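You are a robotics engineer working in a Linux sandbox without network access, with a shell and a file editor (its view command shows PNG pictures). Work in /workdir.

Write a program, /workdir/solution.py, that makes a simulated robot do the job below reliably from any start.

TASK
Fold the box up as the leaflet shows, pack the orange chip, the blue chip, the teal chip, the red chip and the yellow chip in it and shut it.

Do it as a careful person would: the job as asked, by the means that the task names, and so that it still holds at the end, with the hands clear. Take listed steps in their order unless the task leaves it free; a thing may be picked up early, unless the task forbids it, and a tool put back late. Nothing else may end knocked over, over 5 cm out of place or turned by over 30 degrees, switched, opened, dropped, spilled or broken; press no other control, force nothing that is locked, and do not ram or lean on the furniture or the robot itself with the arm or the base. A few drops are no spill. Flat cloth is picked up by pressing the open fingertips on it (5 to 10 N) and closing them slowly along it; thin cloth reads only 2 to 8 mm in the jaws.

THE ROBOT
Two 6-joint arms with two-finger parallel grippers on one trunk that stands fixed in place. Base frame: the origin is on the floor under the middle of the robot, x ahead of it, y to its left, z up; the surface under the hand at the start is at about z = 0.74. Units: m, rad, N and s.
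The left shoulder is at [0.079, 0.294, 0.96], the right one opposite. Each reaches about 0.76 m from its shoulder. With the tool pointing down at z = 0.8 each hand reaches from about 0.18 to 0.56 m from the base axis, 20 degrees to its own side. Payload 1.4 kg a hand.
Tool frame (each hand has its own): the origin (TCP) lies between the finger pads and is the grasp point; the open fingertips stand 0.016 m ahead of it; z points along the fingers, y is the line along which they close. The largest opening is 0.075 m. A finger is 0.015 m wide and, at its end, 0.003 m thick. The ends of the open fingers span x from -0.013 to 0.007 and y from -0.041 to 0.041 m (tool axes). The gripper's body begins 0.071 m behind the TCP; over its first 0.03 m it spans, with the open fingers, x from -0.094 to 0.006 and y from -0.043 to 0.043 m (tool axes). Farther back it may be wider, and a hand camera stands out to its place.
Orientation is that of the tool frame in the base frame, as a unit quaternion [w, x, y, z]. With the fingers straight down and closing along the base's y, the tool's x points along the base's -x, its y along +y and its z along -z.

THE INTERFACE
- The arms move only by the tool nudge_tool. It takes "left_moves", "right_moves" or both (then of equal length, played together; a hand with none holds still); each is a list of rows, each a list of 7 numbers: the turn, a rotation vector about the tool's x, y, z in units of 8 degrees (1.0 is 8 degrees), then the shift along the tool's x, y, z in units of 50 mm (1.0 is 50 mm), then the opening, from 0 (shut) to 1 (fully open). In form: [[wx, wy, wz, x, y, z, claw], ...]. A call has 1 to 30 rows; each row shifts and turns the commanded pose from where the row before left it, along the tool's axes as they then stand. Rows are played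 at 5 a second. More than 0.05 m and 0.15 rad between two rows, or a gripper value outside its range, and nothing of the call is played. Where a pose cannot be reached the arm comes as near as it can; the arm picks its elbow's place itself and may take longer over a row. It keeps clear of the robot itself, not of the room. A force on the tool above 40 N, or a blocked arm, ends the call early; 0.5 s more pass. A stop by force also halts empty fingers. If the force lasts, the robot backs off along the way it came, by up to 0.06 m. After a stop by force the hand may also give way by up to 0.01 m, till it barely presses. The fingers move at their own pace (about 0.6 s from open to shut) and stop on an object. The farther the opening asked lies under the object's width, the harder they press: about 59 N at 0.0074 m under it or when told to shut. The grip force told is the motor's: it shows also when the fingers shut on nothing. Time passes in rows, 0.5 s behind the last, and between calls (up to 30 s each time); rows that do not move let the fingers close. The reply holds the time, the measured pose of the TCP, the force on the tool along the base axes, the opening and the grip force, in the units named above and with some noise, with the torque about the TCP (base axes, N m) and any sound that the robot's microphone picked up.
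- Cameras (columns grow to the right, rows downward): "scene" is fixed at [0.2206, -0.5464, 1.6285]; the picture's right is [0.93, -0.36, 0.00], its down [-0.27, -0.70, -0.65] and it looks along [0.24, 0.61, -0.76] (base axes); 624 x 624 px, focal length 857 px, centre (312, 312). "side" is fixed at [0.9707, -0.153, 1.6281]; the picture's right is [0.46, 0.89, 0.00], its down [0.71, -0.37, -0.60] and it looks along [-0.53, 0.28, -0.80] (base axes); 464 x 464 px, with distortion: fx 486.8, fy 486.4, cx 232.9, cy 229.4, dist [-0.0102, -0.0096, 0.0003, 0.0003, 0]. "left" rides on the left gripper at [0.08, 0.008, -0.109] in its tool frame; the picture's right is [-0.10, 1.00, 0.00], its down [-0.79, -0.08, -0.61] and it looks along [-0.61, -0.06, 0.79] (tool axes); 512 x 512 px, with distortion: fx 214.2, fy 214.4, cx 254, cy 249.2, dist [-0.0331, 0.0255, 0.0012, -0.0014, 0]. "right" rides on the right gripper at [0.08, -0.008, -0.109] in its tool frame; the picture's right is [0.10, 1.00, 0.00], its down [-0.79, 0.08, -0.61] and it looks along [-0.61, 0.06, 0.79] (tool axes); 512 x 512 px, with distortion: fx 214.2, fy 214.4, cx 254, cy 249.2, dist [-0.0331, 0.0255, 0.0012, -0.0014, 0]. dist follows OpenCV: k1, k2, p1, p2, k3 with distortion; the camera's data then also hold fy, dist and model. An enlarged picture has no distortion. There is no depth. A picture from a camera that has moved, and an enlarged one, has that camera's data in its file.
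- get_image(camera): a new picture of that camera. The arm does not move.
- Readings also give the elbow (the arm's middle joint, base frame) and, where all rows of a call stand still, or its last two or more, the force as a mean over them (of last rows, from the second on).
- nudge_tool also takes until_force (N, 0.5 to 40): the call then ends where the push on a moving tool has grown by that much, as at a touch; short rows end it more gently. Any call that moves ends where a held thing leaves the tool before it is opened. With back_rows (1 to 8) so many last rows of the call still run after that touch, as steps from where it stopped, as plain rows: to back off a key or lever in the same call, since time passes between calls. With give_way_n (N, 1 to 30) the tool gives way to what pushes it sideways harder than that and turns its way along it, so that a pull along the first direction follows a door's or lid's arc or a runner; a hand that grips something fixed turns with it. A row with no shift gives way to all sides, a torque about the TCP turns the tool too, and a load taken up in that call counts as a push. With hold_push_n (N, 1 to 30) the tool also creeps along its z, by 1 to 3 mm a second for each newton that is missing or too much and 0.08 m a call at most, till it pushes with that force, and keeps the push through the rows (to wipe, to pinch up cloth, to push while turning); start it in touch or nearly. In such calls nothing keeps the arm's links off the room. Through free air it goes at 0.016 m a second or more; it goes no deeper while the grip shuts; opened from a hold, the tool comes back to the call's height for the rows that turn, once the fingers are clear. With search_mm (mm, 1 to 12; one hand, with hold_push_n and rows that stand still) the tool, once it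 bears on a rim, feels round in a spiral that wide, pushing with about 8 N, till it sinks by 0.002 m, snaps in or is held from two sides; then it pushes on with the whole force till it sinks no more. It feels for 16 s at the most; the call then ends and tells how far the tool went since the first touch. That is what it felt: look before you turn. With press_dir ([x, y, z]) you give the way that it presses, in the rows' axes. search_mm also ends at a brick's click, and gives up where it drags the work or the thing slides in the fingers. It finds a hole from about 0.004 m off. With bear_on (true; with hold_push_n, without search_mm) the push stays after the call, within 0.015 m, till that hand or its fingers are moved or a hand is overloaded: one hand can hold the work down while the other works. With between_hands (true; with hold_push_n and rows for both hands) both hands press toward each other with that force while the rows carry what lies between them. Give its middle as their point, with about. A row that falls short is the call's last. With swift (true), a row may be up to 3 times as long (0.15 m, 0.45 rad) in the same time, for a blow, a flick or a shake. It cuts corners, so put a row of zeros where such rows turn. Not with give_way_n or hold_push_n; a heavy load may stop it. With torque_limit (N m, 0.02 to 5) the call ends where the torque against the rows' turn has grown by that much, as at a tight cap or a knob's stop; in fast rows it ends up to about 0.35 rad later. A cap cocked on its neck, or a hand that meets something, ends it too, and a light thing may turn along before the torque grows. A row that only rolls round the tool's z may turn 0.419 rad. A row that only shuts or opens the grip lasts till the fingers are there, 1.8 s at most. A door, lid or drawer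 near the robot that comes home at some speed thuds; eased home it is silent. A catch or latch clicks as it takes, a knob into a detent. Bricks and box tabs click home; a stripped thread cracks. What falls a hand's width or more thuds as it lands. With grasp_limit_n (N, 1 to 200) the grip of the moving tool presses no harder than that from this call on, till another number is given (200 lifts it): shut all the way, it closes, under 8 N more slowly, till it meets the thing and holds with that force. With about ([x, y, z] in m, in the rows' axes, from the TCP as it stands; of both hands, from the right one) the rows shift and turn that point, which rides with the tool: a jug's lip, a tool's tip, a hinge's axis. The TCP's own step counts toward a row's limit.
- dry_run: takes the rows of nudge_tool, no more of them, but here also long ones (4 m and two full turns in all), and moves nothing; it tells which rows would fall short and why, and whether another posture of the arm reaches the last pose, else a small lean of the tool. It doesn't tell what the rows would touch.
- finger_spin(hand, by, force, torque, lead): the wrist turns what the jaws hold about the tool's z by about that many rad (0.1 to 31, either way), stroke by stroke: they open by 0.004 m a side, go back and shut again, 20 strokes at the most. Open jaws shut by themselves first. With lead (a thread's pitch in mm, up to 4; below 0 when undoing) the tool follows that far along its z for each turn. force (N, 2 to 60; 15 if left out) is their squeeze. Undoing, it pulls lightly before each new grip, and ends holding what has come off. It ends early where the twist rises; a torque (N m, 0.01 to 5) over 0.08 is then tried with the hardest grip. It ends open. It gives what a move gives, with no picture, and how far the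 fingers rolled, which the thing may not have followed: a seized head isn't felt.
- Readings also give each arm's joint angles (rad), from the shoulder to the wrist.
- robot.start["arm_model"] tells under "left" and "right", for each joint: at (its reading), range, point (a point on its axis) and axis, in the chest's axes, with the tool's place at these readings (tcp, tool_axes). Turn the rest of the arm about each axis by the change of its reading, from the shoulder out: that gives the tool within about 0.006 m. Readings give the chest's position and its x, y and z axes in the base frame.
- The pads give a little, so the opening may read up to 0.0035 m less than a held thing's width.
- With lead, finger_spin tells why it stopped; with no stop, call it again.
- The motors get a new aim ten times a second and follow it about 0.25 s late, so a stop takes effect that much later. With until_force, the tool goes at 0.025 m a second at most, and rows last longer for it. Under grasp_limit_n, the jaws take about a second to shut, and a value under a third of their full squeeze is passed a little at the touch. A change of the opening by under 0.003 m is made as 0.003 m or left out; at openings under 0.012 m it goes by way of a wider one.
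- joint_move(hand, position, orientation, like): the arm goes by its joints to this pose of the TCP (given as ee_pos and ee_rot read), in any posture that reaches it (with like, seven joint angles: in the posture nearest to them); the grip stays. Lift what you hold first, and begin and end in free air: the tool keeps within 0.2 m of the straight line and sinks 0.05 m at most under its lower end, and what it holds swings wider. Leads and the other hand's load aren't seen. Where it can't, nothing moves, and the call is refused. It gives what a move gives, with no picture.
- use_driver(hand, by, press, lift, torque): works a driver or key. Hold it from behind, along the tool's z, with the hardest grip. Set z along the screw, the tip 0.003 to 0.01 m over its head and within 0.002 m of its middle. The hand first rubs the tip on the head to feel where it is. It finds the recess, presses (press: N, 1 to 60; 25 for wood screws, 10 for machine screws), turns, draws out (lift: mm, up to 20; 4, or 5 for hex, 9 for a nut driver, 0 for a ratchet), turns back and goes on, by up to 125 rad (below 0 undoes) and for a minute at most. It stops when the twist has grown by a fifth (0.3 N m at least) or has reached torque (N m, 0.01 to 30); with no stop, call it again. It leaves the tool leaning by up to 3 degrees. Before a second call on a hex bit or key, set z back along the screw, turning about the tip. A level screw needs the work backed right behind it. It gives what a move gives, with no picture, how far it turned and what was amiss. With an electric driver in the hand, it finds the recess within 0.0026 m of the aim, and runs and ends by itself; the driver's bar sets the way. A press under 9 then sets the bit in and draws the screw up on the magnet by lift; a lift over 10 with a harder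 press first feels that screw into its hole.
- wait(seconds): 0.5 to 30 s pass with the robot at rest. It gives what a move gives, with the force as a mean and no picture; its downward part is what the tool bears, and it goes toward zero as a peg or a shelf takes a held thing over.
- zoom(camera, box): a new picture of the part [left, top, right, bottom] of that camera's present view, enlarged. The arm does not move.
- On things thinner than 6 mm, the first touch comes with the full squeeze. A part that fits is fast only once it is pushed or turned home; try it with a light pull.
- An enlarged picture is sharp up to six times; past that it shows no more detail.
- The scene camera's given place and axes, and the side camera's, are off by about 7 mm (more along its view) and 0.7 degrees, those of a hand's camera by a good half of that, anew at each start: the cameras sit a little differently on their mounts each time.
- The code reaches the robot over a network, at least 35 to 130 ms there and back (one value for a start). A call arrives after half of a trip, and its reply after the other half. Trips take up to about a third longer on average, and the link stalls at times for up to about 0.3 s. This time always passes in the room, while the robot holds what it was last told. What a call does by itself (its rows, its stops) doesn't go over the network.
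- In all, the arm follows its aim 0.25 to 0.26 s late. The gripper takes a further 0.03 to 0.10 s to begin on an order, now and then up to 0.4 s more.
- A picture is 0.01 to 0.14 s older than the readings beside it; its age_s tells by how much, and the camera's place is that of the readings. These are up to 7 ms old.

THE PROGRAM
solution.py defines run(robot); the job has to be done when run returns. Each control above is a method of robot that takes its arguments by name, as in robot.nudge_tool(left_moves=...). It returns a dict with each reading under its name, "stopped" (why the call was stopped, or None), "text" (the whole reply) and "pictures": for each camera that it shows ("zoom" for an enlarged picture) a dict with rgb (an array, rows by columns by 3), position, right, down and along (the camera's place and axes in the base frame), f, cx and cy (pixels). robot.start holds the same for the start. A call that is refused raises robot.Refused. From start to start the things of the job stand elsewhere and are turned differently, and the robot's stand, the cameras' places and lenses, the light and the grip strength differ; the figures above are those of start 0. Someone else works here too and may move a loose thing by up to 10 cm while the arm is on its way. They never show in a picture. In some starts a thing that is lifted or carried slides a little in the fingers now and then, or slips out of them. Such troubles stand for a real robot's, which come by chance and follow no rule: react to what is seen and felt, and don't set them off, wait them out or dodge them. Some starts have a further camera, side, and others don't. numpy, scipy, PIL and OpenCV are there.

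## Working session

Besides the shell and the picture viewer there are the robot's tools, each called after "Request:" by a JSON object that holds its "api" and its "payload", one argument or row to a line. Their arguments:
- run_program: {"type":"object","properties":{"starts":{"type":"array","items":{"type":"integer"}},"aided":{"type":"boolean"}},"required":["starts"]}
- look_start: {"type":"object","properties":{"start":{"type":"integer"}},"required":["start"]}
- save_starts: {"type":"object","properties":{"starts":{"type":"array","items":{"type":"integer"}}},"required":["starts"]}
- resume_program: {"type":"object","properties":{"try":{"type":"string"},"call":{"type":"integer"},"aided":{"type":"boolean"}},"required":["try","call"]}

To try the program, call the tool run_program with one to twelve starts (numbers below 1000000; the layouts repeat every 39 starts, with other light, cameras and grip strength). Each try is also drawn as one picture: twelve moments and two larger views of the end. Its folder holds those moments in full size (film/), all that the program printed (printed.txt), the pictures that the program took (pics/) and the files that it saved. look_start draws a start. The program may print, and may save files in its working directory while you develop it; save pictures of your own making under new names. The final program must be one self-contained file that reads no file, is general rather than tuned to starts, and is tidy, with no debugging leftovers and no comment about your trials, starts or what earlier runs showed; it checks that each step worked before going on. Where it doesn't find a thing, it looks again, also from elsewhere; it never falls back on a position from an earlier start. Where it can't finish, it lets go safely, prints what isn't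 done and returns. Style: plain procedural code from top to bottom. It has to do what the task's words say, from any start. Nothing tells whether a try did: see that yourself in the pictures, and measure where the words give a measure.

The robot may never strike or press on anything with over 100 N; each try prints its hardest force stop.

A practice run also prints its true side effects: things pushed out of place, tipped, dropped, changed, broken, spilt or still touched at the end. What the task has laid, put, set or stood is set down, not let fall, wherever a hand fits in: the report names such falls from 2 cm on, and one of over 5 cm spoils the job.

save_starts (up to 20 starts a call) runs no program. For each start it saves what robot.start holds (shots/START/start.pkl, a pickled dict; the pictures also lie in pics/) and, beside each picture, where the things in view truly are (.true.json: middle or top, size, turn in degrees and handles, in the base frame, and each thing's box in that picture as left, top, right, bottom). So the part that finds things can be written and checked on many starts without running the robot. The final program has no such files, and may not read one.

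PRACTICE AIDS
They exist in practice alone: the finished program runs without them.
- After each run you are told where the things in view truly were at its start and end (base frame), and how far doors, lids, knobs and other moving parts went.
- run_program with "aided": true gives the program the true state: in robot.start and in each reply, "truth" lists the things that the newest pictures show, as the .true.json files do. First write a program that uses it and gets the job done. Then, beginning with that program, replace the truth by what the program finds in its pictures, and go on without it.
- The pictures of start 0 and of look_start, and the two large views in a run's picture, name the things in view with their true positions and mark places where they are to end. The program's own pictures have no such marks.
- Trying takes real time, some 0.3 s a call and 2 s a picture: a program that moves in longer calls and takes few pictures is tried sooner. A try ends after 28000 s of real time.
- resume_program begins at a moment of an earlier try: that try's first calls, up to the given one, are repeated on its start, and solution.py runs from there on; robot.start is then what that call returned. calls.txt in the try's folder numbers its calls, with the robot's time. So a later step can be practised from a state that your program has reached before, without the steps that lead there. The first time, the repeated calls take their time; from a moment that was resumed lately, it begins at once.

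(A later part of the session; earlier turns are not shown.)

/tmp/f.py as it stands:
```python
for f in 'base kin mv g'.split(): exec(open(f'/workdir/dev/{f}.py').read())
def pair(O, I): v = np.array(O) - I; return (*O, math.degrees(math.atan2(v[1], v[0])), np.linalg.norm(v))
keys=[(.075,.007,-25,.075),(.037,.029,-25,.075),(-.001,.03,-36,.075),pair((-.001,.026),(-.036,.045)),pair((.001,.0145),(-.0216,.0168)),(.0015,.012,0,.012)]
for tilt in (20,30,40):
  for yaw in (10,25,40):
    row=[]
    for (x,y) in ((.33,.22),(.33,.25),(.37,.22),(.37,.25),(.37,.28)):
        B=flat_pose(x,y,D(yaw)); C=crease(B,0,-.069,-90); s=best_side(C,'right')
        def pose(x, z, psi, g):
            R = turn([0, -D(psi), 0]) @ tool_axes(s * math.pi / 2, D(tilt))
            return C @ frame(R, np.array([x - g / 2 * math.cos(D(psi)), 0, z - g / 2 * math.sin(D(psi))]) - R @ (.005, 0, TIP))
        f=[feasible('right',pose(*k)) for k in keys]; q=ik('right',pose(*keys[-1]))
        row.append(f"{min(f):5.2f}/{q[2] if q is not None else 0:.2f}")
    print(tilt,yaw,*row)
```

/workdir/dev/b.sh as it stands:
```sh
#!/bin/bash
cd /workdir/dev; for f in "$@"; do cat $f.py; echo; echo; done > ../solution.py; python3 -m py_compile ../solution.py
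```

```bash
cd /workdir; wc -l src/*.py; cat src/b.sh
```

```text
[ctx10] vision wired in: src c_see_box, c_see_chips, c_to_look; build ./b.sh a_ b_ c_ d_ e_ z_ (z_ = dev log only)
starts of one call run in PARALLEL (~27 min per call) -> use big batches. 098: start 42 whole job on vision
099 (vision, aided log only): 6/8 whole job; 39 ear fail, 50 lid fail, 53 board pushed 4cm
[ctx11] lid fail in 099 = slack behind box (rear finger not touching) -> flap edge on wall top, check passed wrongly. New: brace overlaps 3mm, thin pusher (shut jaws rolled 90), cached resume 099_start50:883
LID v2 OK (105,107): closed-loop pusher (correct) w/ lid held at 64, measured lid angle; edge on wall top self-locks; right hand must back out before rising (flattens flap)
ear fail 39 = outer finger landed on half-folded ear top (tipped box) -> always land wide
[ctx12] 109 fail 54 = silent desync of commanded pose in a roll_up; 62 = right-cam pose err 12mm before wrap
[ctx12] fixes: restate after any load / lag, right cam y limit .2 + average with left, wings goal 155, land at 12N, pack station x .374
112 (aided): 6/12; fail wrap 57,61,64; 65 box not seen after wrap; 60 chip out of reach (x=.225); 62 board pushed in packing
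  154 src/a_geom.py
  249 src/b_arm.py
   65 src/c_cam.py
  267 src/c_see_box.py
   99 src/c_see_chips.py
  147 src/c_to_look.py
  353 src/d_fold.py
  281 src/e_pack.py
   15 src/x1.py
   11 src/x2.py
    9 src/x3.py
  129 src/z_dev.py
 1779 total
#!/bin/bash
cd /workdir/src; for f in "$@"; do cat ${f}*.py; echo; echo; done > ../solution.py; python3 -m py_compile ../solution.py
```

```bash
cd /workdir/src; cat a_geom.py b_arm.py
```

```text
"""Fold a roll-end mailer from its flat blank, pack five chips in it and shut it.

Poses are 4x4 matrices in the base frame; lengths are in m and angles in rad unless they pass through D().
The box's own frame has x to its right, y toward the lid and its origin in the middle of its floor.
"""
import math
import re

import cv2
import numpy as np
from scipy.ndimage import maximum_filter
from scipy.optimize import least_squares
from scipy.spatial.transform import Rotation

D = math.radians
UP = np.array([0.0, 0.0, 1.0])
TABLE = 0.74
CARD = 0.003
TIP = 0.016
OPEN = 0.075


class Blocked(Exception):
    """A move was out of reach or ended early."""


class Stuck(Exception):
    """A step did not work, also when it was tried again."""


# ---------------------------------------------------------------- geometry

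def unit(v):
    v = np.asarray(v, float)
    return v / np.linalg.norm(v)


def wrap(angle):
    return (angle + math.pi) % (2 * math.pi) - math.pi


def turn(vec):
    return cv2.Rodrigues(np.asarray(vec, float))[0]


def turn_of(R):
    return Rotation.from_matrix(R).as_rotvec()


def frame(R=np.eye(3), p=(0, 0, 0)):
    T = np.eye(4)
    T[:3, :3], T[:3, 3] = R, p
    return T


def inverse(T):
    return frame(T[:3, :3].T, -T[:3, :3].T @ T[:3, 3])


def apply(T, points):
    return np.asarray(points, float) @ T[:3, :3].T + T[:3, 3]


def twist(x):
    return frame(turn(x[:3]), x[3:6])


def twist_of(T):
    return np.r_[turn_of(T[:3, :3]), T[:3, 3]]


def shifted(T, v):
    return frame(T[:3, :3], T[:3, 3] + v)


def lifted(T, dz):
    return shifted(T, dz * UP)


def hinge(point, axis, angle):
    R = turn(np.asarray(axis, float) * angle)
    return frame(R, point - R @ point)


def flat_pose(x, y, yaw, z=TABLE + CARD / 2):
    return frame(turn(UP * yaw), (x, y, z))


def yaw_of(T):
    return math.atan2(T[1, 0], T[0, 0])


def tool_axes(heading, pitch=0.0, lean=0.0):
    """Fingers down with the camera looking toward heading; pitch swings the tips that way, lean to its left."""
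    return turn(UP * heading) @ turn([lean, 0, 0]) @ turn([0, -pitch, 0]) @ np.diag([-1.0, 1, -1])


def tip_at(point, R, tip=(0.004, 0, TIP)):
    """The tool pose with axes R that has the given point of the tool at point."""
    return frame(R, point - R @ tip)


# ---------------------------------------------------------------- the blank

def make_panels():
    """name: (parent, point on the crease, crease axis, outline), for the flat blank."""
    def whole(half):
        return half + [(-x, y) for x, y in half[::-1]]

    def own(s, points):
        return [(s * x, y) for x, y in points][::s]

    panels = {
        "floor": (None, (0, 0), (1, 0), whole([(96.5, -69), (96.5, 69)])),
        "front wall": ("floor", (0, -69), (-1, 0), whole([(97.9, -114.2), (97.9, -76), (96.5, -69)])),
        "wall top": ("front wall", (0, -114.2), (-1, 0), whole([(93.3, -120.9), (93.6, -114.2)])),
        "inner wall": ("wall top", (0, -120.9), (-1, 0),
                       whole([(35.2, -162.5), (37, -165.5), (68.8, -165.5), (70.6, -162.5), (90.9, -162.5), (93.3, -120.9)])),
        "back wall": ("floor", (0, 69), (1, 0), whole([(96.5, 69), (96.5, 114)])),
        "lid": ("back wall", (0, 114), (1, 0), whole([(92.5, 114), (92.5, 242.2)])),
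        "flap": ("lid", (0, 242.2), (1, 0), whole([(87.3, 242.2), (75.8, 278.8)])),
    }
    for tag, s in (("right", 1), ("left", -1)):
        panels[tag + " side"] = ("floor", (s * 96.5, 0), (0, -s),
                                 own(s, [(96.5, -65.8), (141.5, -65.8), (141.5, 65.8), (96.5, 65.8)]))
        panels[tag + " front ear"] = (tag + " side", (s * 119.6, -65.6), (-1, 0),
                                      own(s, [(99.8, -123.4), (129.4, -123.4), (139.4, -103.8), (139.4, -65.6), (99.8, -65.6)]))
        panels[tag + " back ear"] = (tag + " side", (s * 119.6, 65.6), (1, 0),
                                     own(s, [(99.8, 65.6), (139.6, 65.6), (139.6, 98.1), (129.6, 117.9), (99.8, 117.9)]))
        panels[tag + " wing"] = ("lid", (s * 92.3, 190), (0, -s),
                                 own(s, [(92.3, 120.2), (99, 121.7), (106.5, 127), (114.1, 135), (129.3, 162.1), (129.3, 221.1), (92.3, 235.5)]))
    return {name: (parent, np.r_[point, 0] / 1000, np.r_[axis, 0.0], np.array(outline) / 1000)
            for name, (parent, point, axis, outline) in panels.items()}


PANELS = make_panels()
NAMES = list(PANELS)
OUTLINE = np.array([(x, y, 0) for panel in PANELS.values() for x, y in panel[3]])
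MIDDLE = np.array([0, 0.057, 0])
BOX = {"pose": None, "angles": dict.fromkeys(NAMES[1:], 0.0), "wrapped": False}


def panel_frames(pose, angles):
    """For each panel, the map from flat-blank coordinates to the frame that pose is given in; angles in degrees."""
    frames = {}
    for name, (parent, point, axis, _) in PANELS.items():
        frames[name] = pose if parent is None else frames[parent] @ hinge(point, axis, D(angles.get(name, 0)))
    return frames


def crease_frame(name, pose):
    """A frame on the table at this panel's crease, with x pointing out over the panel."""
    _, point, axis, _ = PANELS[name]
    return pose @ frame(turn(UP * math.atan2(axis[0], -axis[1])), point)
# ---------------------------------------------------------------- the arms

SHOULDER = {"left": np.array([0.06, 0.3, 0.96]), "right": np.array([0.06, -0.3, 0.96])}
LOW = np.array([-2.55, -1.5, 0.12, -1.52, 0.06, -2.04])
HIGH = np.array([2.55, 2.03, 3.03, 1.52, 3.08, 2.04])
# An arm at the joint angles HOME, from its shoulder: a point on each axis with that axis, and the tool.
HOME = np.array([0, 0, 1, 1, 1, 0]) * math.pi / 2
JOINTS = np.array([[[0, 0, 0], [0, 0, -1]], [[0.02, 0, 0], [0, 1, 0]], [[0.02, 0, 0.264], [0, 1, 0]],
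                   [[0.265, 0, 0.324], [0, 1, 0]], [[0.265, 0, 0.25], [1, 0, 0]], [[0.265, 0, 0.25], [0, 0, 1]]])
TOOL = frame(np.diag([-1.0, 1, -1]), (0.221, 0, 0.0837))
# Give per N m of each joint: of its motor, which the readings show, and of its gear, which they do not.
SOFT = np.array([0.0038, 0.0035, 0.005, 0.06, 0.057, 0.1])
SAG = np.radians([0, 0.04, 0.1, 0.6, 0.4, 0])
PARK = {"left": frame(tool_axes(0.6, 0.4), (0.33, 0.52, 0.95)), "right": frame(tool_axes(0, 0.4), (0.36, -0.3, 0.95))}
NOW = {}
ARMS = {}


def fk(hand, q):
    """The tool pose for six joint angles, and each joint's point and axis."""
    T, joints = frame(p=SHOULDER[hand]), []
    for (point, axis), angle in zip(JOINTS, q - HOME):
        joints.append((apply(T, point), T[:3, :3] @ axis))
        T = T @ hinge(point, axis, angle)
    return T @ TOOL, joints


def ik(hand, T):
    """Joint angles for a tool pose, elbow up; None where it is too far."""
    w = apply(T, (-0.044, 0, -0.1663)) - SHOULDER[hand]
    azimuth = math.atan2(w[1], w[0])
    R = turn(UP * -azimuth) @ T[:3, :3]
    pitch, lean = math.atan2(R[0, 2], -R[2, 2]), math.asin(np.clip(R[1, 2], -1, 1))
    x, z = math.hypot(w[0], w[1]) - 0.02 - 0.074 * math.sin(pitch), w[2] + 0.074 * math.cos(pitch)
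    upper, fore, kink = 0.264, math.hypot(0.245, 0.06), math.atan2(0.06, 0.245)
    c = (x * x + z * z - upper ** 2 - fore ** 2) / (2 * upper * fore)
    if abs(c) >= 1:
        return None
    bend = math.acos(c)
    shoulder = math.atan2(x, z) - math.atan2(fore * math.sin(bend), upper + fore * math.cos(bend))
    rest = turn([-lean, 0, 0]) @ turn([0, pitch, 0]) @ R
    return np.array([-azimuth, shoulder, bend + kink, math.pi - pitch - shoulder - bend - kink, math.pi / 2 + lean,
                     math.atan2(-rest[0, 1], rest[1, 1])])


def sag(T, joints):
    """How far the arm's own weight bends its gears."""
    points, axes = np.array(joints).transpose(1, 0, 2)
    masses = [(1.47, (points[1] + points[2]) / 2, 2), (0.98, (points[2] + points[3]) / 2, 3), (0.87, points[4], 4),
              (0.7, apply(T, (-0.04, 0, -0.1)), 6)]
    levers = np.array([sum(kg * (p - points[j]) for kg, p, borne_by in masses if j < borne_by) for j in range(6)])
    return -9.81 * SAG * (axes[:, 0] * levers[:, 1] - axes[:, 1] * levers[:, 0])


def margin(hand, T):
    """How far, in rad, the pose lies inside the joints' ranges."""
    q = ik(hand, T)
    return -9 if q is None else min((q - LOW).min(), (HIGH - q).min())


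def radial(hand, point):
    return math.atan2(*(point - SHOULDER[hand])[1::-1])


def radius(hand, point):
    return np.linalg.norm((point - SHOULDER[hand])[:2])


def far_pitch(point, least):
    """How many degrees the right hand has to be tipped out to reach a point near the table."""
    return max(least, 31 + (radius("right", point) - 0.6) * 230)


def read_pose(hand):
    w, x, y, z = NOW["reply"][hand + "_ee_rot"]
    return frame(Rotation.from_quat([x, y, z, w]).as_matrix(), NOW["reply"][hand + "_ee_pos"])


def read_gap(hand):
    return NOW["reply"][hand + "_finger_gap"]


def read_grip(hand):
    return NOW["reply"][hand + "_grip_force"]


def true_pose(hand):
    """Where the tool really is, by its readings, the calibration and the load that the motors show."""
    arm = ARMS[hand]
    q = ik(hand, read_pose(hand))
    bent = SAG / SOFT * (q - ik(hand, arm["aim"]) + arm["bias"])
    return lifted(arm["shift"] @ fk(hand, q + arm["offsets"] + sag(*fk(hand, q)) + bent)[0], arm["level"])


def aim_for(hand, T, load=None):
    """The command that puts the real tool at T while it bears load: (force on the tool, its point in the tool)."""
    arm = ARMS[hand]
    q = ik(hand, inverse(arm["shift"]) @ lifted(T, -arm["level"]))
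    if q is not None:
        pose, joints = fk(hand, q)
        q = q - arm["offsets"] - sag(pose, joints) + arm["trim"]
        if load is not None:
            q -= (SOFT + SAG) * [np.cross(apply(pose, load[1]) - point, load[0]) @ axis for point, axis in joints]
    if q is None or (q < LOW).any() or (q > HIGH).any() or ik(hand, fk(hand, q)[0]) is None:
        raise Blocked(f"the {hand} hand cannot reach {T[:3, 3].round(2)}")
    return fk(hand, q)[0]


def between(hand, a, b, step, swing):
    """Poses from a to b on a straight line, turning the way the joints would."""
    qa, qb = ik(hand, a), ik(hand, b)
    n = max(1, math.ceil(np.linalg.norm(b[:3, 3] - a[:3, 3]) / step), math.ceil(np.linalg.norm(turn_of(a[:3, :3].T @ b[:3, :3])) / swing))
    if n > 3:
        n = max(n, math.ceil(abs(qb - qa).max() / swing))
    while True:
        poses = [frame(fk(hand, qa + (qb - qa) * t)[0][:3, :3], a[:3, 3] + (b[:3, 3] - a[:3, 3]) * t) for t in np.arange(1, n + 1) / n]
        if all(np.linalg.norm(turn_of(p[:3, :3].T @ q[:3, :3])) < 0.148 for p, q in zip([a] + poses, poses)):
            return poses
        n += 1


def rows_for(start, path):
    rows = []
    for pose, gap in path:
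        d = twist_of(inverse(start) @ pose)
        rows.append([*map(float, d[:3] / D(8)), *map(float, d[3:] / 0.05), float(np.clip(gap / OPEN, 0, 1))])
        start = pose
    return rows


def move(hand, poses, gap=None, load=None, step=0.03, swing=0.12, holding=False, **options):
    """Take the real tool through poses; gap and load hold for all of them or are given for each."""
    arm = ARMS[hand]
    poses = [poses] if isinstance(poses, np.ndarray) else poses
    gaps = np.broadcast_to(arm["gap"] if gap is None else gap, len(poses))
    loads = load if isinstance(load, list) else [load] * len(poses)
    arm["unsure"] |= load is not None
    path, last, last_gap = [], arm["aim"], gaps[0]
    for pose, gap, load in zip(poses, gaps, loads):
        part = between(hand, last, aim_for(hand, pose, load), step, swing)
        path += zip(part, np.linspace(last_gap, gap, len(part) + 1)[1:])
        last, last_gap = part[-1], gap
    slips = 0
    while path:
        reply = NOW["reply"] = NOW["robot"].nudge_tool(**{hand + "_moves": rows_for(arm["aim"], path[:30])}, **options)
        NOW["clicks"] += reply["text"].count("click")
        arm["aim"], arm["gap"] = path[:30][-1]
        stopped = reply["stopped"] or ("out of reach" if "out of reach" in reply["text"] else "")
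        if not stopped:
            path = path[30:]
            continue
        # A stop sets the commands of both hands back to where the hands stand.
        other = "left" if hand == "right" else "right"
        pressing = ARMS[other]["aim"]
        for reset in (hand, other) if reply["stopped"] else (hand,):
            ARMS[reset].update(aim=read_pose(reset), unsure=True)
        slips += 1
        # Card that slides between the fingers ends a call too, which matters only when something is carried.
        if holding or slips > 8 or "held thing" not in stopped:
            arm["gap"] = min(read_gap(hand), OPEN) if read_grip(hand) < 15 else 0
            raise Blocked(stopped)
        if np.linalg.norm((pressing - ARMS[other]["aim"])[:3, 3]) > 0.005:
            back = [(pose, ARMS[other]["gap"]) for pose in between(other, ARMS[other]["aim"], pressing, step, swing)]
            NOW["robot"].nudge_tool(**{other + "_moves": rows_for(ARMS[other]["aim"], back)})
            ARMS[other]["aim"] = pressing
        row = re.search(r"row (\d+)", stopped)
        path = path[min(int(row[1]) if row else 30, len(path)) - 1:]
        path = [(pose, path[0][1]) for pose in between(hand, arm["aim"], path[0][0], step, swing)] + path[1:]


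def can_go(hand, poses):
    """Whether the hand gets through these poses within its reach and clear of the robot."""
    try:
        aims = [ARMS[hand]["aim"]] + [aim_for(hand, T) for T in poses]
    except Blocked:
        return False
    path = [(pose, OPEN) for a, b in zip(aims, aims[1:]) for pose in between(hand, a, b, 0.05, 0.14)[::-3][::-1]]
    try:
        return "short" not in NOW["robot"].dry_run(**{hand + "_moves": rows_for(aims[0], path)})["text"]
    except NOW["robot"].Refused:
        return False


def settle(hand, T, gap=None, **options):
    """Go to T in free air and trim away the error that the joints' friction leaves."""
    arm = ARMS[hand]
    arm["trim"] = arm["bias"]
    move(hand, [T] * 2, gap, **options)
    arm["trim"] = np.clip(ik(hand, arm["aim"]) - ik(hand, read_pose(hand)), -0.03, 0.03)
    arm["bias"] = 0.7 * arm["bias"] + 0.3 * arm["trim"]


def correct(hand, T, gain):
    """Trim the next commands by a share of the way that is still missing to T."""
    arm = ARMS[hand]
    error = ik(hand, inverse(arm["shift"]) @ T) - ik(hand, inverse(arm["shift"]) @ true_pose(hand))
    most = np.array([0.02, 0.02, 0.025, 0.12, 0.12, 0.05])
    arm["trim"] = np.clip(arm["trim"] + gain * error, -most, most)


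def restate(hand):
    """Rows are relative, and a stop or a load leaves their origin unsure; a joint move in free air fixes it again."""
    T = read_pose(hand)
    x, y, z, w = map(float, Rotation.from_matrix(T[:3, :3]).as_quat())
    try:
        NOW["reply"] = NOW["robot"].joint_move(hand=hand, position=T[:3, 3].tolist(), orientation=[w, x, y, z],
                                               like=NOW["reply"][hand + "_joint angles"])
    except NOW["robot"].Refused:
        return
    ARMS[hand].update(aim=T, unsure=False)


def rise(hand, height=0.085):
    """Go straight up until the fingertips are this high above the table, tipping the hand out where reach asks for it."""
    T = true_pose(hand)
    dz = TABLE + TIP + height - T[2, 3]
    if dz > 0.003:
        axis = np.cross(T[:3, 3] - SHOULDER[hand], UP)
        tipped = [lifted(frame(turn(unit(axis) * a) @ T[:3, :3], T[:3, 3]), dz) for a in (0, 0.15, 0.3, 0.45)]
        move(hand, max(tipped, key=lambda U: min(margin(hand, U), 0.12, margin(hand, T))))
    lag = twist_of(inverse(ARMS[hand]["aim"]) @ read_pose(hand))
    if ARMS[hand]["unsure"] or np.linalg.norm(lag[:3]) > D(2.5) or np.linalg.norm(lag[3:]) > 0.009:
        restate(hand)


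def hover(hand, T, gap=None, height=0.085):
    """Rise to the travelling height and go over T."""
    rise(hand, height)
    move(hand, lifted(T, max(0, TABLE + TIP + height - T[2, 3])), gap)


def park(hand, height=0.12):
    rise(hand, height)
    move(hand, PARK[hand])


def let_go(hand):
    """Open the fingers, take the load off the hand and lift it."""
    ARMS[hand]["trim"] = ARMS[hand]["bias"]
    for _ in range(3):
        try:
            move(hand, [lifted(true_pose(hand), 0.003)] * 2, min(read_gap(hand) + 0.014, OPEN), grasp_limit_n=200)
            return rise(hand)
        except Blocked:
            continue


def wait(seconds):
    NOW["reply"] = NOW["robot"].wait(seconds=seconds)
```

```bash
cd /workdir/src; cat d_fold.py
```

```text
# ---------------------------------------------------------------- moving the box

def land(hand, T, gap, load, wide=np.zeros(3)):
    """Come down on T, from the side by wide, and build up the load; the touch tells how far off the hand's height was."""
    hover(hand, shifted(T, wide), gap)
    if wide.any():
        move(hand, lifted(shifted(T, wide), 0.012), step=0.02)
    settle(hand, lifted(T, 0.007))
    move(hand, [lifted(T, -0.001)] * 2 + [T] * 3, load=[None] * 2 + [(load[0] * k, load[1]) for k in (0.5, 1, 1)])
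    for _ in range(2):
        error = (apply(T, load[1]) - apply(true_pose(hand), load[1]))[2] - 0.0008
        if abs(error) > 0.0005:
            ARMS[hand]["level"] = np.clip(ARMS[hand]["level"] + error, -0.007, 0.007)
            move(hand, [T] * 2, load=load)


def slide(goal):
    """Drag the flat blank to goal under two fingertips."""
    way = (goal[:3, 3] - BOX["pose"][:3, 3]) * 1.1
    spots = apply(BOX["pose"], [(x, y, CARD / 2) for x in (-0.04, 0, 0.04) for y in (-0.02, 0.02, 0.17)])
    start = min(spots, key=lambda p: max(abs(radius("left", p + k * way) - 0.38) + 3 * max(0, 0.33 - (p + k * way)[0]) for k in (0, 1)))
    far = max(radius("left", start), radius("left", start + way))
    R = tool_axes(radial("left", start + way / 2), max(0, far - 0.41) * 4)
    path = [tip_at(start + t * way, R) for t in np.linspace(0, 1, 6)]
    press, drag = (12 * UP, (0.004, 0, TIP)), (12 * UP - 4.8 * unit(way), (0.004, 0, TIP))
    land("left", path[0], 0.06, press)
    move("left", path + path[-1:], load=drag, step=0.012, swing=0.06)
    BOX["pose"] = shifted(BOX["pose"], way / 1.1)
    move("left", [path[-1], lifted(path[-1], 0.05)])


def carry(goal):
    """Take the box by a raised side as far toward goal as one grip allows."""
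    start = BOX["pose"]
    a, b, swing = apply(start, MIDDLE), apply(goal, MIDDLE), wrap(yaw_of(goal) - yaw_of(start))
    grips = [frame(turn([0, s * D(90 - BOX["angles"][side]), 0]), (s * 0.0965, 0, 0)) @ frame(tool_axes(heading), (0, 0, 0.034))
             for s, side in ((1, "right side"), (-1, "left side")) if BOX["angles"][side] > 55 for heading in (D(90), D(-90))]
    if not grips:
        raise Stuck("no side stands up to carry the box by")
    for share in (1, 0.7, 0.5, 0.3):
        end = b if share == 1 else np.array([0.41, 0.35, b[2]])
        stops = [frame(turn(UP * (yaw_of(start) + swing * share * t)), a + (end - a) * t) @ frame(p=-MIDDLE)
                 for t in np.linspace(0, 1, max(3, int(abs(swing * share) / 0.2) + 1))]
        for pitch in (0, 15, -15, 30, -30):
            tilted = [grip @ frame(turn([0, D(pitch), 0])) for grip in grips]
            fit = [min(min(margin("left", lifted(stop @ grip, 0.05)), 0.4) - 0.08
                       - 3 * max(0, 0.25 - radius("left", (stop @ grip)[:3, 3])) for stop in stops) for grip in tilted]
            if max(fit) > 0:
                break
        if max(fit) > 0:
            break
    grip = tilted[int(np.argmax(fit))]
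    hover("left", start @ grip, 0.04)
    settle("left", lifted(start @ grip, 0.04))
    move("left", start @ grip)
    move("left", [start @ grip] * 3, 0, grasp_limit_n=20)
    if read_gap("left") > 0.0007:
        move("left", [lifted(stop @ grip, 0.004) for stop in stops] + [stops[-1] @ grip] * 2, step=0.015, swing=0.08)
        BOX["pose"] = stops[-1]
    move("left", [BOX["pose"] @ grip] * 2, 0.04, grasp_limit_n=200)


def bring(goal, near=0.015, square=7, how=carry):
    """Put the box at goal, unless it is near enough to it."""
    for _ in range(7):
        error = inverse(goal) @ BOX["pose"]
        if np.linalg.norm(error[:3, 3]) < near and (how is slide or abs(yaw_of(error)) < D(square)):
            return
        attempt(how, goal)
        look()
    raise Stuck("the box could not be moved into reach")


def attempt(step, *args, **options):
    """Run a step; if a move in it is stopped, free the hands so that the caller can look and try again."""
    try:
        return step(*args, **options)
    except Blocked:
        for hand in ("right", "left"):
            if true_pose(hand)[2, 3] < TABLE + 0.13:
                let_go(hand)
        return None


# ---------------------------------------------------------------- folding one crease with one hand

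def facing(hand, crease):
    """+1 or -1: the way along the crease in which the hand's camera looks away from the shoulder."""
    return 1 if math.sin(radial(hand, crease[:3, 3]) - yaw_of(crease)) > 0 else -1


def astride(crease, side, inset, roll, gap, dz=0.0):
    """Jaws across the crease: one fingertip on the card, inset inside it, and the hand rolled inward about that tip."""
    R = turn([0, -roll, 0]) @ tool_axes(side * math.pi / 2)
    middle = np.array([gap / 2 * math.cos(roll) - inset, 0, CARD / 2 + dz + gap / 2 * math.sin(roll)])
    return crease @ frame(R, middle - R[:, 2] * TIP)


def inner_load(side, gap, force, share=1.0):
    return force * UP, (0.004, side * gap * (share - 0.5), TIP)


def unhand(crease, side, inset, roll, force):
    """Open the jaws about the inner fingertip, so that the panel springs back slowly, and lift the hand."""
    gaps = np.linspace(read_gap("left"), OPEN, 5)[1:]
    move("left", [astride(crease, side, inset, roll, gap) for gap in gaps]
         + [astride(crease, side, inset, roll * k, OPEN, dz) for k, dz in ((0.5, 0.008), (0, 0.03), (0, 0.085))],
         [*gaps, OPEN, OPEN, OPEN],
         [inner_load(side, gap, force * k) for gap, k in zip(gaps, (0.8, 0.6, 0.4, 0.2))] + [None] * 3, grasp_limit_n=200)


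def roll_up(name, length, goal, hold):
    """One pass at a crease: one fingertip holds the card down while the other lifts the panel's edge by a roll of the hand.

    Once the panel stands clear of the finger, the jaws shut and bend it to goal degrees. Tells whether they did.
    """
    crease, angle = crease_frame(name, BOX["pose"]), D(max(BOX["angles"][name], 0))
    side, steep = facing("left", crease), angle > D(55)
    force = 14 if steep or angle > D(28) else np.interp(radius("left", crease[:3, 3]), (0.32, 0.39), (15, 21))
    span, height = max(length * math.cos(angle), 0) + CARD / 2 * math.sin(angle), length * math.sin(angle)
    flat, low = height < 0.002, height < 0.008
    inset = min(0.067 - span, 0.02 if flat else length + 0.006 if steep else 0.03)
    gap = min(inset + span + (0.007 if low else 0.014), OPEN)
    level = -CARD / gap
    both = inner_load(side, gap, 12, 0.75 if low else 0.85)
    land("left", astride(crease, side, inset, level, gap), gap, both, crease[:3, 0] * (0 if flat else 0.01))
    # Near the shoulder the joints' friction swells the force reading, which leaves less room under its limit.
    force = np.clip(12 + 27 - np.linalg.norm(NOW["reply"]["left_contact_force"]), 12, force)
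    squeeze, both = force / 2 if height < 0.015 else 6, (force * UP, both[1])
    gaps = np.linspace(gap, inset + span - 0.004, 4)[[0, 1, 2, 3, 3, 3]]
    move("left", [astride(crease, side, inset, level, max(g, inset + span)) for g in gaps], gaps, both, grasp_limit_n=min(squeeze, 7.9))
    inset = np.clip(read_gap("left") - span, inset - 0.006, inset)
    depth = height - (span + inset) * math.sin(level)

    def width(roll):
        return inset * math.cos(roll) + math.sqrt(max(length ** 2 - (depth + inset * math.sin(roll)) ** 2, (0.6 * length) ** 2))

    def firm(roll):
        return force + 5 * math.sin(roll)

    top = D(28 if flat else 22 if steep else 35 if height < 0.018 else 40)
    if low and read_grip("left") < 4:
        move("left", [astride(crease, side, inset, level, width(level))] * 3, width(level) - 0.006, both)
        inset = read_gap("left") - span
    rolls = np.r_[level, np.linspace(level + D(2), top, int((top - level) / (0.06 if low else 0.1)) + 1)]
    move("left", [astride(crease, side, inset, r, width(r)) for r in rolls], [width(r) - 0.006 for r in rolls],
         [both] + [inner_load(side, width(r), firm(r)) for r in rolls[1:]], swing=0.145, grasp_limit_n=squeeze)
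    gap = read_gap("left")
    free = depth + inset * math.sin(top) > 0.7 * length and read_grip("left") < 3.5 and gap > width(top) - 0.01
    if free:
        # Past upright the hand rolls on, so that the outer fingertip keeps a long lever on the panel.
        angles = np.radians(np.linspace(50, goal, 40))
        rolls = np.maximum(top, np.interp(angles, (D(90), D(130)), (0, D(38))))
        widths = np.where(angles - rolls > math.pi / 2, (inset * np.sin(angles) + 0.0025) / np.sin(angles - rolls),
                          inset * np.cos(rolls) + length * np.cos(angles - rolls) + 0.0025)
        end = min(gap, widths[-1])
        gaps = np.r_[np.linspace(gap, end, max(int((gap - end) / 0.0032), 1) + 1)[1:], end]
        rolls = np.interp(gaps, widths[::-1], rolls[::-1])
        move("left", [astride(crease, side, inset, r, g) for r, g in zip(rolls, gaps)], gaps,
             [inner_load(side, g, firm(r)) for r, g in zip(rolls, gaps)], grasp_limit_n=12)
        top = rolls[-1]
        wait(hold)
    unhand(crease, side, inset, top, firm(top))
    return free


def curl(name, length, want, goal, station):
    """Bend a panel past its place, pass by pass, until it springs back to no less than want degrees."""
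    for _ in range(30):
        if BOX["angles"][name] >= want:
            return
        bring(station, 0.03, 14, carry if max(BOX["angles"]["left side"], BOX["angles"]["right side"]) > 55 else slide)
        if BOX["angles"][name] < 55:
            attempt(roll_up, name, length, min(goal, 135), 3 if want > 80 else 15)
        elif attempt(roll_up, name, length, goal, 15):
            goal = min(goal + 5, 165)
        look(name)
    if BOX["angles"][name] < want - 3:
        raise Stuck(f"the {name} does not stay folded")


def first_side():
    """The side that is easiest to fold with the blank turned as it lies, and where to drag the blank for it."""
    yaw, choices = yaw_of(BOX["pose"]), []
    for x in np.arange(0.33, 0.52, 0.015):
        for y in np.arange(0.2, 0.5, 0.02):
            pose = flat_pose(x, y, yaw)
            low, high = apply(pose, OUTLINE).min(0), apply(pose, OUTLINE).max(0)
            crowded = max(0, 0.17 - low[0]) + max(0, high[0] - 0.64) + 0.1 * (on_board(apply(pose, OUTLINE * 1.1)) > 0)
            for name in ("right side", "left side"):
                crease = crease_frame(name, pose)
                side = facing("left", crease)
                room = min(margin("left", astride(crease, side, 0.025, roll, OPEN, dz)) for roll, dz in ((0, 0.085), (D(50), 0)))
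                choices.append((min(room, 0.35) - 10 * crowded - 10 * max(0, 0.34 - crease[0, 3])
                                - 3 * abs(radius("left", crease[:3, 3]) - 0.37) - 0.5 * np.linalg.norm((pose - BOX["pose"])[:3, 3]),
                                name, pose))
    return max(choices, key=lambda choice: choice[0])[1:]


def sweep_ear(name, anchor, path, hold):
    """One fingertip holds the floor down while the other swings the ear in along path: (degrees, m from its crease)."""
    sx, sy = (int(k) for k in np.sign(PANELS[name][1][:2]))

    def spot(degrees, r):
        return apply(BOX["pose"], (sx * (0.0965 - r * math.sin(D(degrees))), sy * (0.0656 + r * math.cos(D(degrees))), 0))

    held = spot(anchor, 0.066 if sy < 0 else 0.06)

    def pose(degrees, r, roll=D(5)):
        v = spot(degrees, r) - held
        gap = np.linalg.norm(v) / math.cos(roll)
        return astride(frame(turn(UP * math.atan2(v[1], v[0])), held), sx * sy, 0, roll, gap) @ frame(p=(-0.007, 0, 0)), gap

    T, gap = pose(*path[0], D(1.5))
    wide = min(0.009 + 0.04 * math.cos(D(BOX["angles"][PANELS[name][0]])), 0.019)
    land("left", T, gap, inner_load(sx * sy, gap, 11), T[:3, 1] * np.sign(T[:3, 1] @ (T[:3, 3] - held)) * wide)
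    points = [(1 - t) * np.array(a) + t * np.array(b) for a, b in zip(path, path[1:]) for t in np.arange(0, 1, 0.2)] + [path[-1]] * 2
    poses, gaps = zip(*[pose(*point) for point in points])
    move("left", poses, gaps, [inner_load(sx * sy, gap, 11) for gap in gaps])
    wait(hold)
    move("left", poses[-2::-2], gaps[-2::-2], [inner_load(sx * sy, gap, 8) for gap in gaps[-2::-2]])
    hover("left", poses[-2::-2][-1])


def fold_ear(name, station):
    for _ in range(8):
        angle = BOX["angles"][name]
        if angle > 72:
            return
        bring(station, 0.03, 14)
        if angle < 25:
            attempt(sweep_ear, name, 56, [(-33, 0.032), (15, 0.025), (80, 0.022)], 2)
        else:
            attempt(sweep_ear, name, 98, [(min(angle - 35, 20), 0.03), (90, 0.024), (140, 0.03)], 12)
        look(name)
    if BOX["angles"][name] < 65:
        raise Stuck(f"the {name} does not stay folded")


def square_up(name):
    """Push a side that leans out back upright."""
    crease = crease_frame(name, BOX["pose"])
    side, inset, roll = facing("left", crease), 0.035, D(4)
    land("left", astride(crease, side, inset, roll, 0.07), 0.07, inner_load(side, 0.07, 12))
    gaps = np.r_[np.linspace(0.07, inset, 8)[1:], inset, inset]
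    move("left", [astride(crease, side, inset, roll, gap) for gap in gaps], gaps, [inner_load(side, gap, 12) for gap in gaps], grasp_limit_n=6)
    unhand(crease, side, inset, roll, 12)


# ---------------------------------------------------------------- the front wall

def wall_grip(hand, pitch, x, z, roll, gap):
    """Jaws across the front wall with the outer fingertip x outside its crease and z above it; roll in degrees."""
    crease = crease_frame("front wall", BOX["pose"])
    R = turn([0, -D(roll), 0]) @ tool_axes(facing(hand, crease) * math.pi / 2, D(pitch))
    return crease @ tip_at(np.array([x - gap / 2 * math.cos(D(roll)), 0, z - gap / 2 * math.sin(D(roll))]), R, (0.005, 0, TIP))


def wrap_wall():
    """The left hand holds the floor down; the right raises the front wall and wraps the inner wall over the ears."""
    crease = crease_frame("front wall", BOX["pose"])
    side, pitch = facing("right", crease), far_pitch(apply(crease, (-0.03, 0, 0)), 30)

    def way(degrees):
        return np.array([math.cos(D(degrees)), math.sin(D(degrees))])

    def tips(outer, inner):
        v = np.subtract(outer, inner)
        return (*outer, math.degrees(math.atan2(v[1], v[0])), np.linalg.norm(v))

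    # Each key is x, z, roll and gap as in wall_grip and the force on the outer tip; then its rows and its corrected parts.
    lift = [((0.058, 0.0025, -25, OPEN, 0, 0), 2, 0), ((0.0465, 0.002, -25, OPEN, 7, 0), 4, 0)]
    lift += [((*(0.0465 * way(a + 3)), -25, OPEN, *(7 * way(a) - 4 * way(a + 90))), 4, 0) for a in (25, 50)]
    over = [((0.06, 0.012, -25, OPEN, 0, 0), 4, 0), ((0.054, 0.005, -35, 0.066, 0, 0), 4, 0), ((0.038, 0.005, -38, 0.066, 0, 0), 4, 0)]
    over += [((*(0.029 * way(a - 3)), roll, 0.066, *(-5 * way(a + 90))), 2, 2) for a, roll in ((30, -48), (60, -54))]
    over += [((0.007, 0.029, -57, 0.066, 4, -1), 2, 2), ((0.007, 0.029, -57, 0.048, 3, -1), 2, 3),
             ((*tips((0.008, 0.029), (-0.026, 0.046)), 1, 5), 2, 4), ((*tips((0.006, 0.023), (-0.024, 0.031)), 1, 4), 2, 3),
             ((*tips((0.004, 0.016), (-0.018, 0.018)), 0, 2), 2, 3)]
    land("left", tip_at(apply(BOX["pose"], (-0.01, 0.025, CARD / 2)), tool_axes(yaw_of(BOX["pose"]), D(10), D(-33)), (0.005, 0, TIP)),
         0, (15 * UP, (0.005, 0, TIP)))
    last = np.array([0.062, -CARD / 2, -25, OPEN, 0, 8])
    start, wide = wall_grip("right", pitch, *last[:4]), 0.018 * crease[:3, 0]
    hover("right", shifted(start, wide), OPEN, 0.12)
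    land("right", start, OPEN, (8 * UP, (0.005, -side * OPEN / 2, TIP)), wide)
    for k, (key, rows, corrected) in enumerate(lift + over):
        if k == len(lift):
            wait(3)
        for part in np.split(np.linspace(last, key, rows * max(corrected, 1) + 1)[1:], max(corrected, 1)):
            keys = [*part, part[-1]]
            move("right", [wall_grip("right", pitch, *p[:4]) for p in keys], [p[3] for p in [last, *part]],
                 [(crease[:3, :3] @ (p[4], 0, p[5]), (0.005, -side * p[3] / 2, TIP)) for p in keys])
            last = part[-1]
            if corrected:
                correct("right", wall_grip("right", pitch, *last[:4]), 0.6)
    # The tabs drag on the floor; rocking the shutting jaws walks them up to their slots.
    move("right", [wall_grip("right", pitch, 0.004, 0.009, 3, 0.022)] * 3, 0.022)
    for k, roll in enumerate((3, -2, -7, -12, 2, -4, -10) * 2):
        if k > 3 and read_gap("right") < 0.0105:
            break
        move("right", [wall_grip("right", pitch, 0.003, 0.009, roll, read_gap("right"))] * 3, 0, grasp_limit_n=40)
    # A push down drives the tabs into the slots, so that the wall stays when the jaws open.
    T = wall_grip("right", pitch, 0.003, 0.012, 0, 0.009)
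    for force in (6, 11, 16, 20, 24):
        if NOW["clicks"] < 2:
            move("right", [T] * 3, 0, (force * UP, (0.005, 0, TIP)), grasp_limit_n=25)
    move("right", [T] * 2, 0, (4 * UP, (0.005, 0, TIP)))
    move("right", [T] * 3, 0.03, grasp_limit_n=200)
    ARMS["right"]["trim"] = ARMS["right"]["bias"]
    rise("right", 0.1)
    park("right")
    move("left", true_pose("left"))


def seat_tabs(squeeze, push):
    """Pinch the double wall and push it down until both tabs click into their slots."""
    def grip(z):
        return wall_grip("left", 0, -0.003, z, 0, 0)

    hover("left", grip(0.025), 0.03)
    settle("left", grip(0.06))
    move("left", [grip(0.025)] * 2)
    move("left", [grip(0.025)] * 4, 0, grasp_limit_n=squeeze)
    for force in np.linspace(push - 18, push, 4):
        if NOW["clicks"] < 2:
            move("left", [grip(0.022)] * 3, 0, (force * UP, (0.005, 0, TIP)))
    move("left", [grip(0.022)] * 4, 0.02, grasp_limit_n=200)


def tip_back():
    """Rock the box back over its rear crease, so that the back wall and the lid stand off the table afterwards."""
    def rocked(degrees):
        return BOX["pose"] @ hinge(PANELS["back wall"][1], (-1, 0, 0), D(degrees))

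    grip = max((frame(tool_axes(0, D(pitch)), (0, -0.066, 0.028)) for pitch in range(0, 45, 5)),
               key=lambda grip: min(margin("left", rocked(a) @ grip) for a in (0, 40, 80)))
    hover("left", rocked(0) @ grip, 0.035, 0.09)
    settle("left", lifted(rocked(0) @ grip, 0.04))
    move("left", rocked(0) @ grip)
    move("left", [rocked(0) @ grip] * 3, 0, grasp_limit_n=200)
    move("left", [rocked(a) @ grip for a in np.linspace(0, 80, 15)])
    wait(15)
    move("left", [rocked(a) @ grip for a in np.linspace(80, 0, 14)] + [rocked(0) @ grip])
    move("left", [rocked(0) @ grip] * 2, 0.035)


def raise_back(station):
    for _ in range(3):
        bring(station)
        attempt(tip_back)
        look("back wall")
        if BOX["angles"]["back wall"] > 22:
            return
    raise Stuck("the back wall does not stay up")
```

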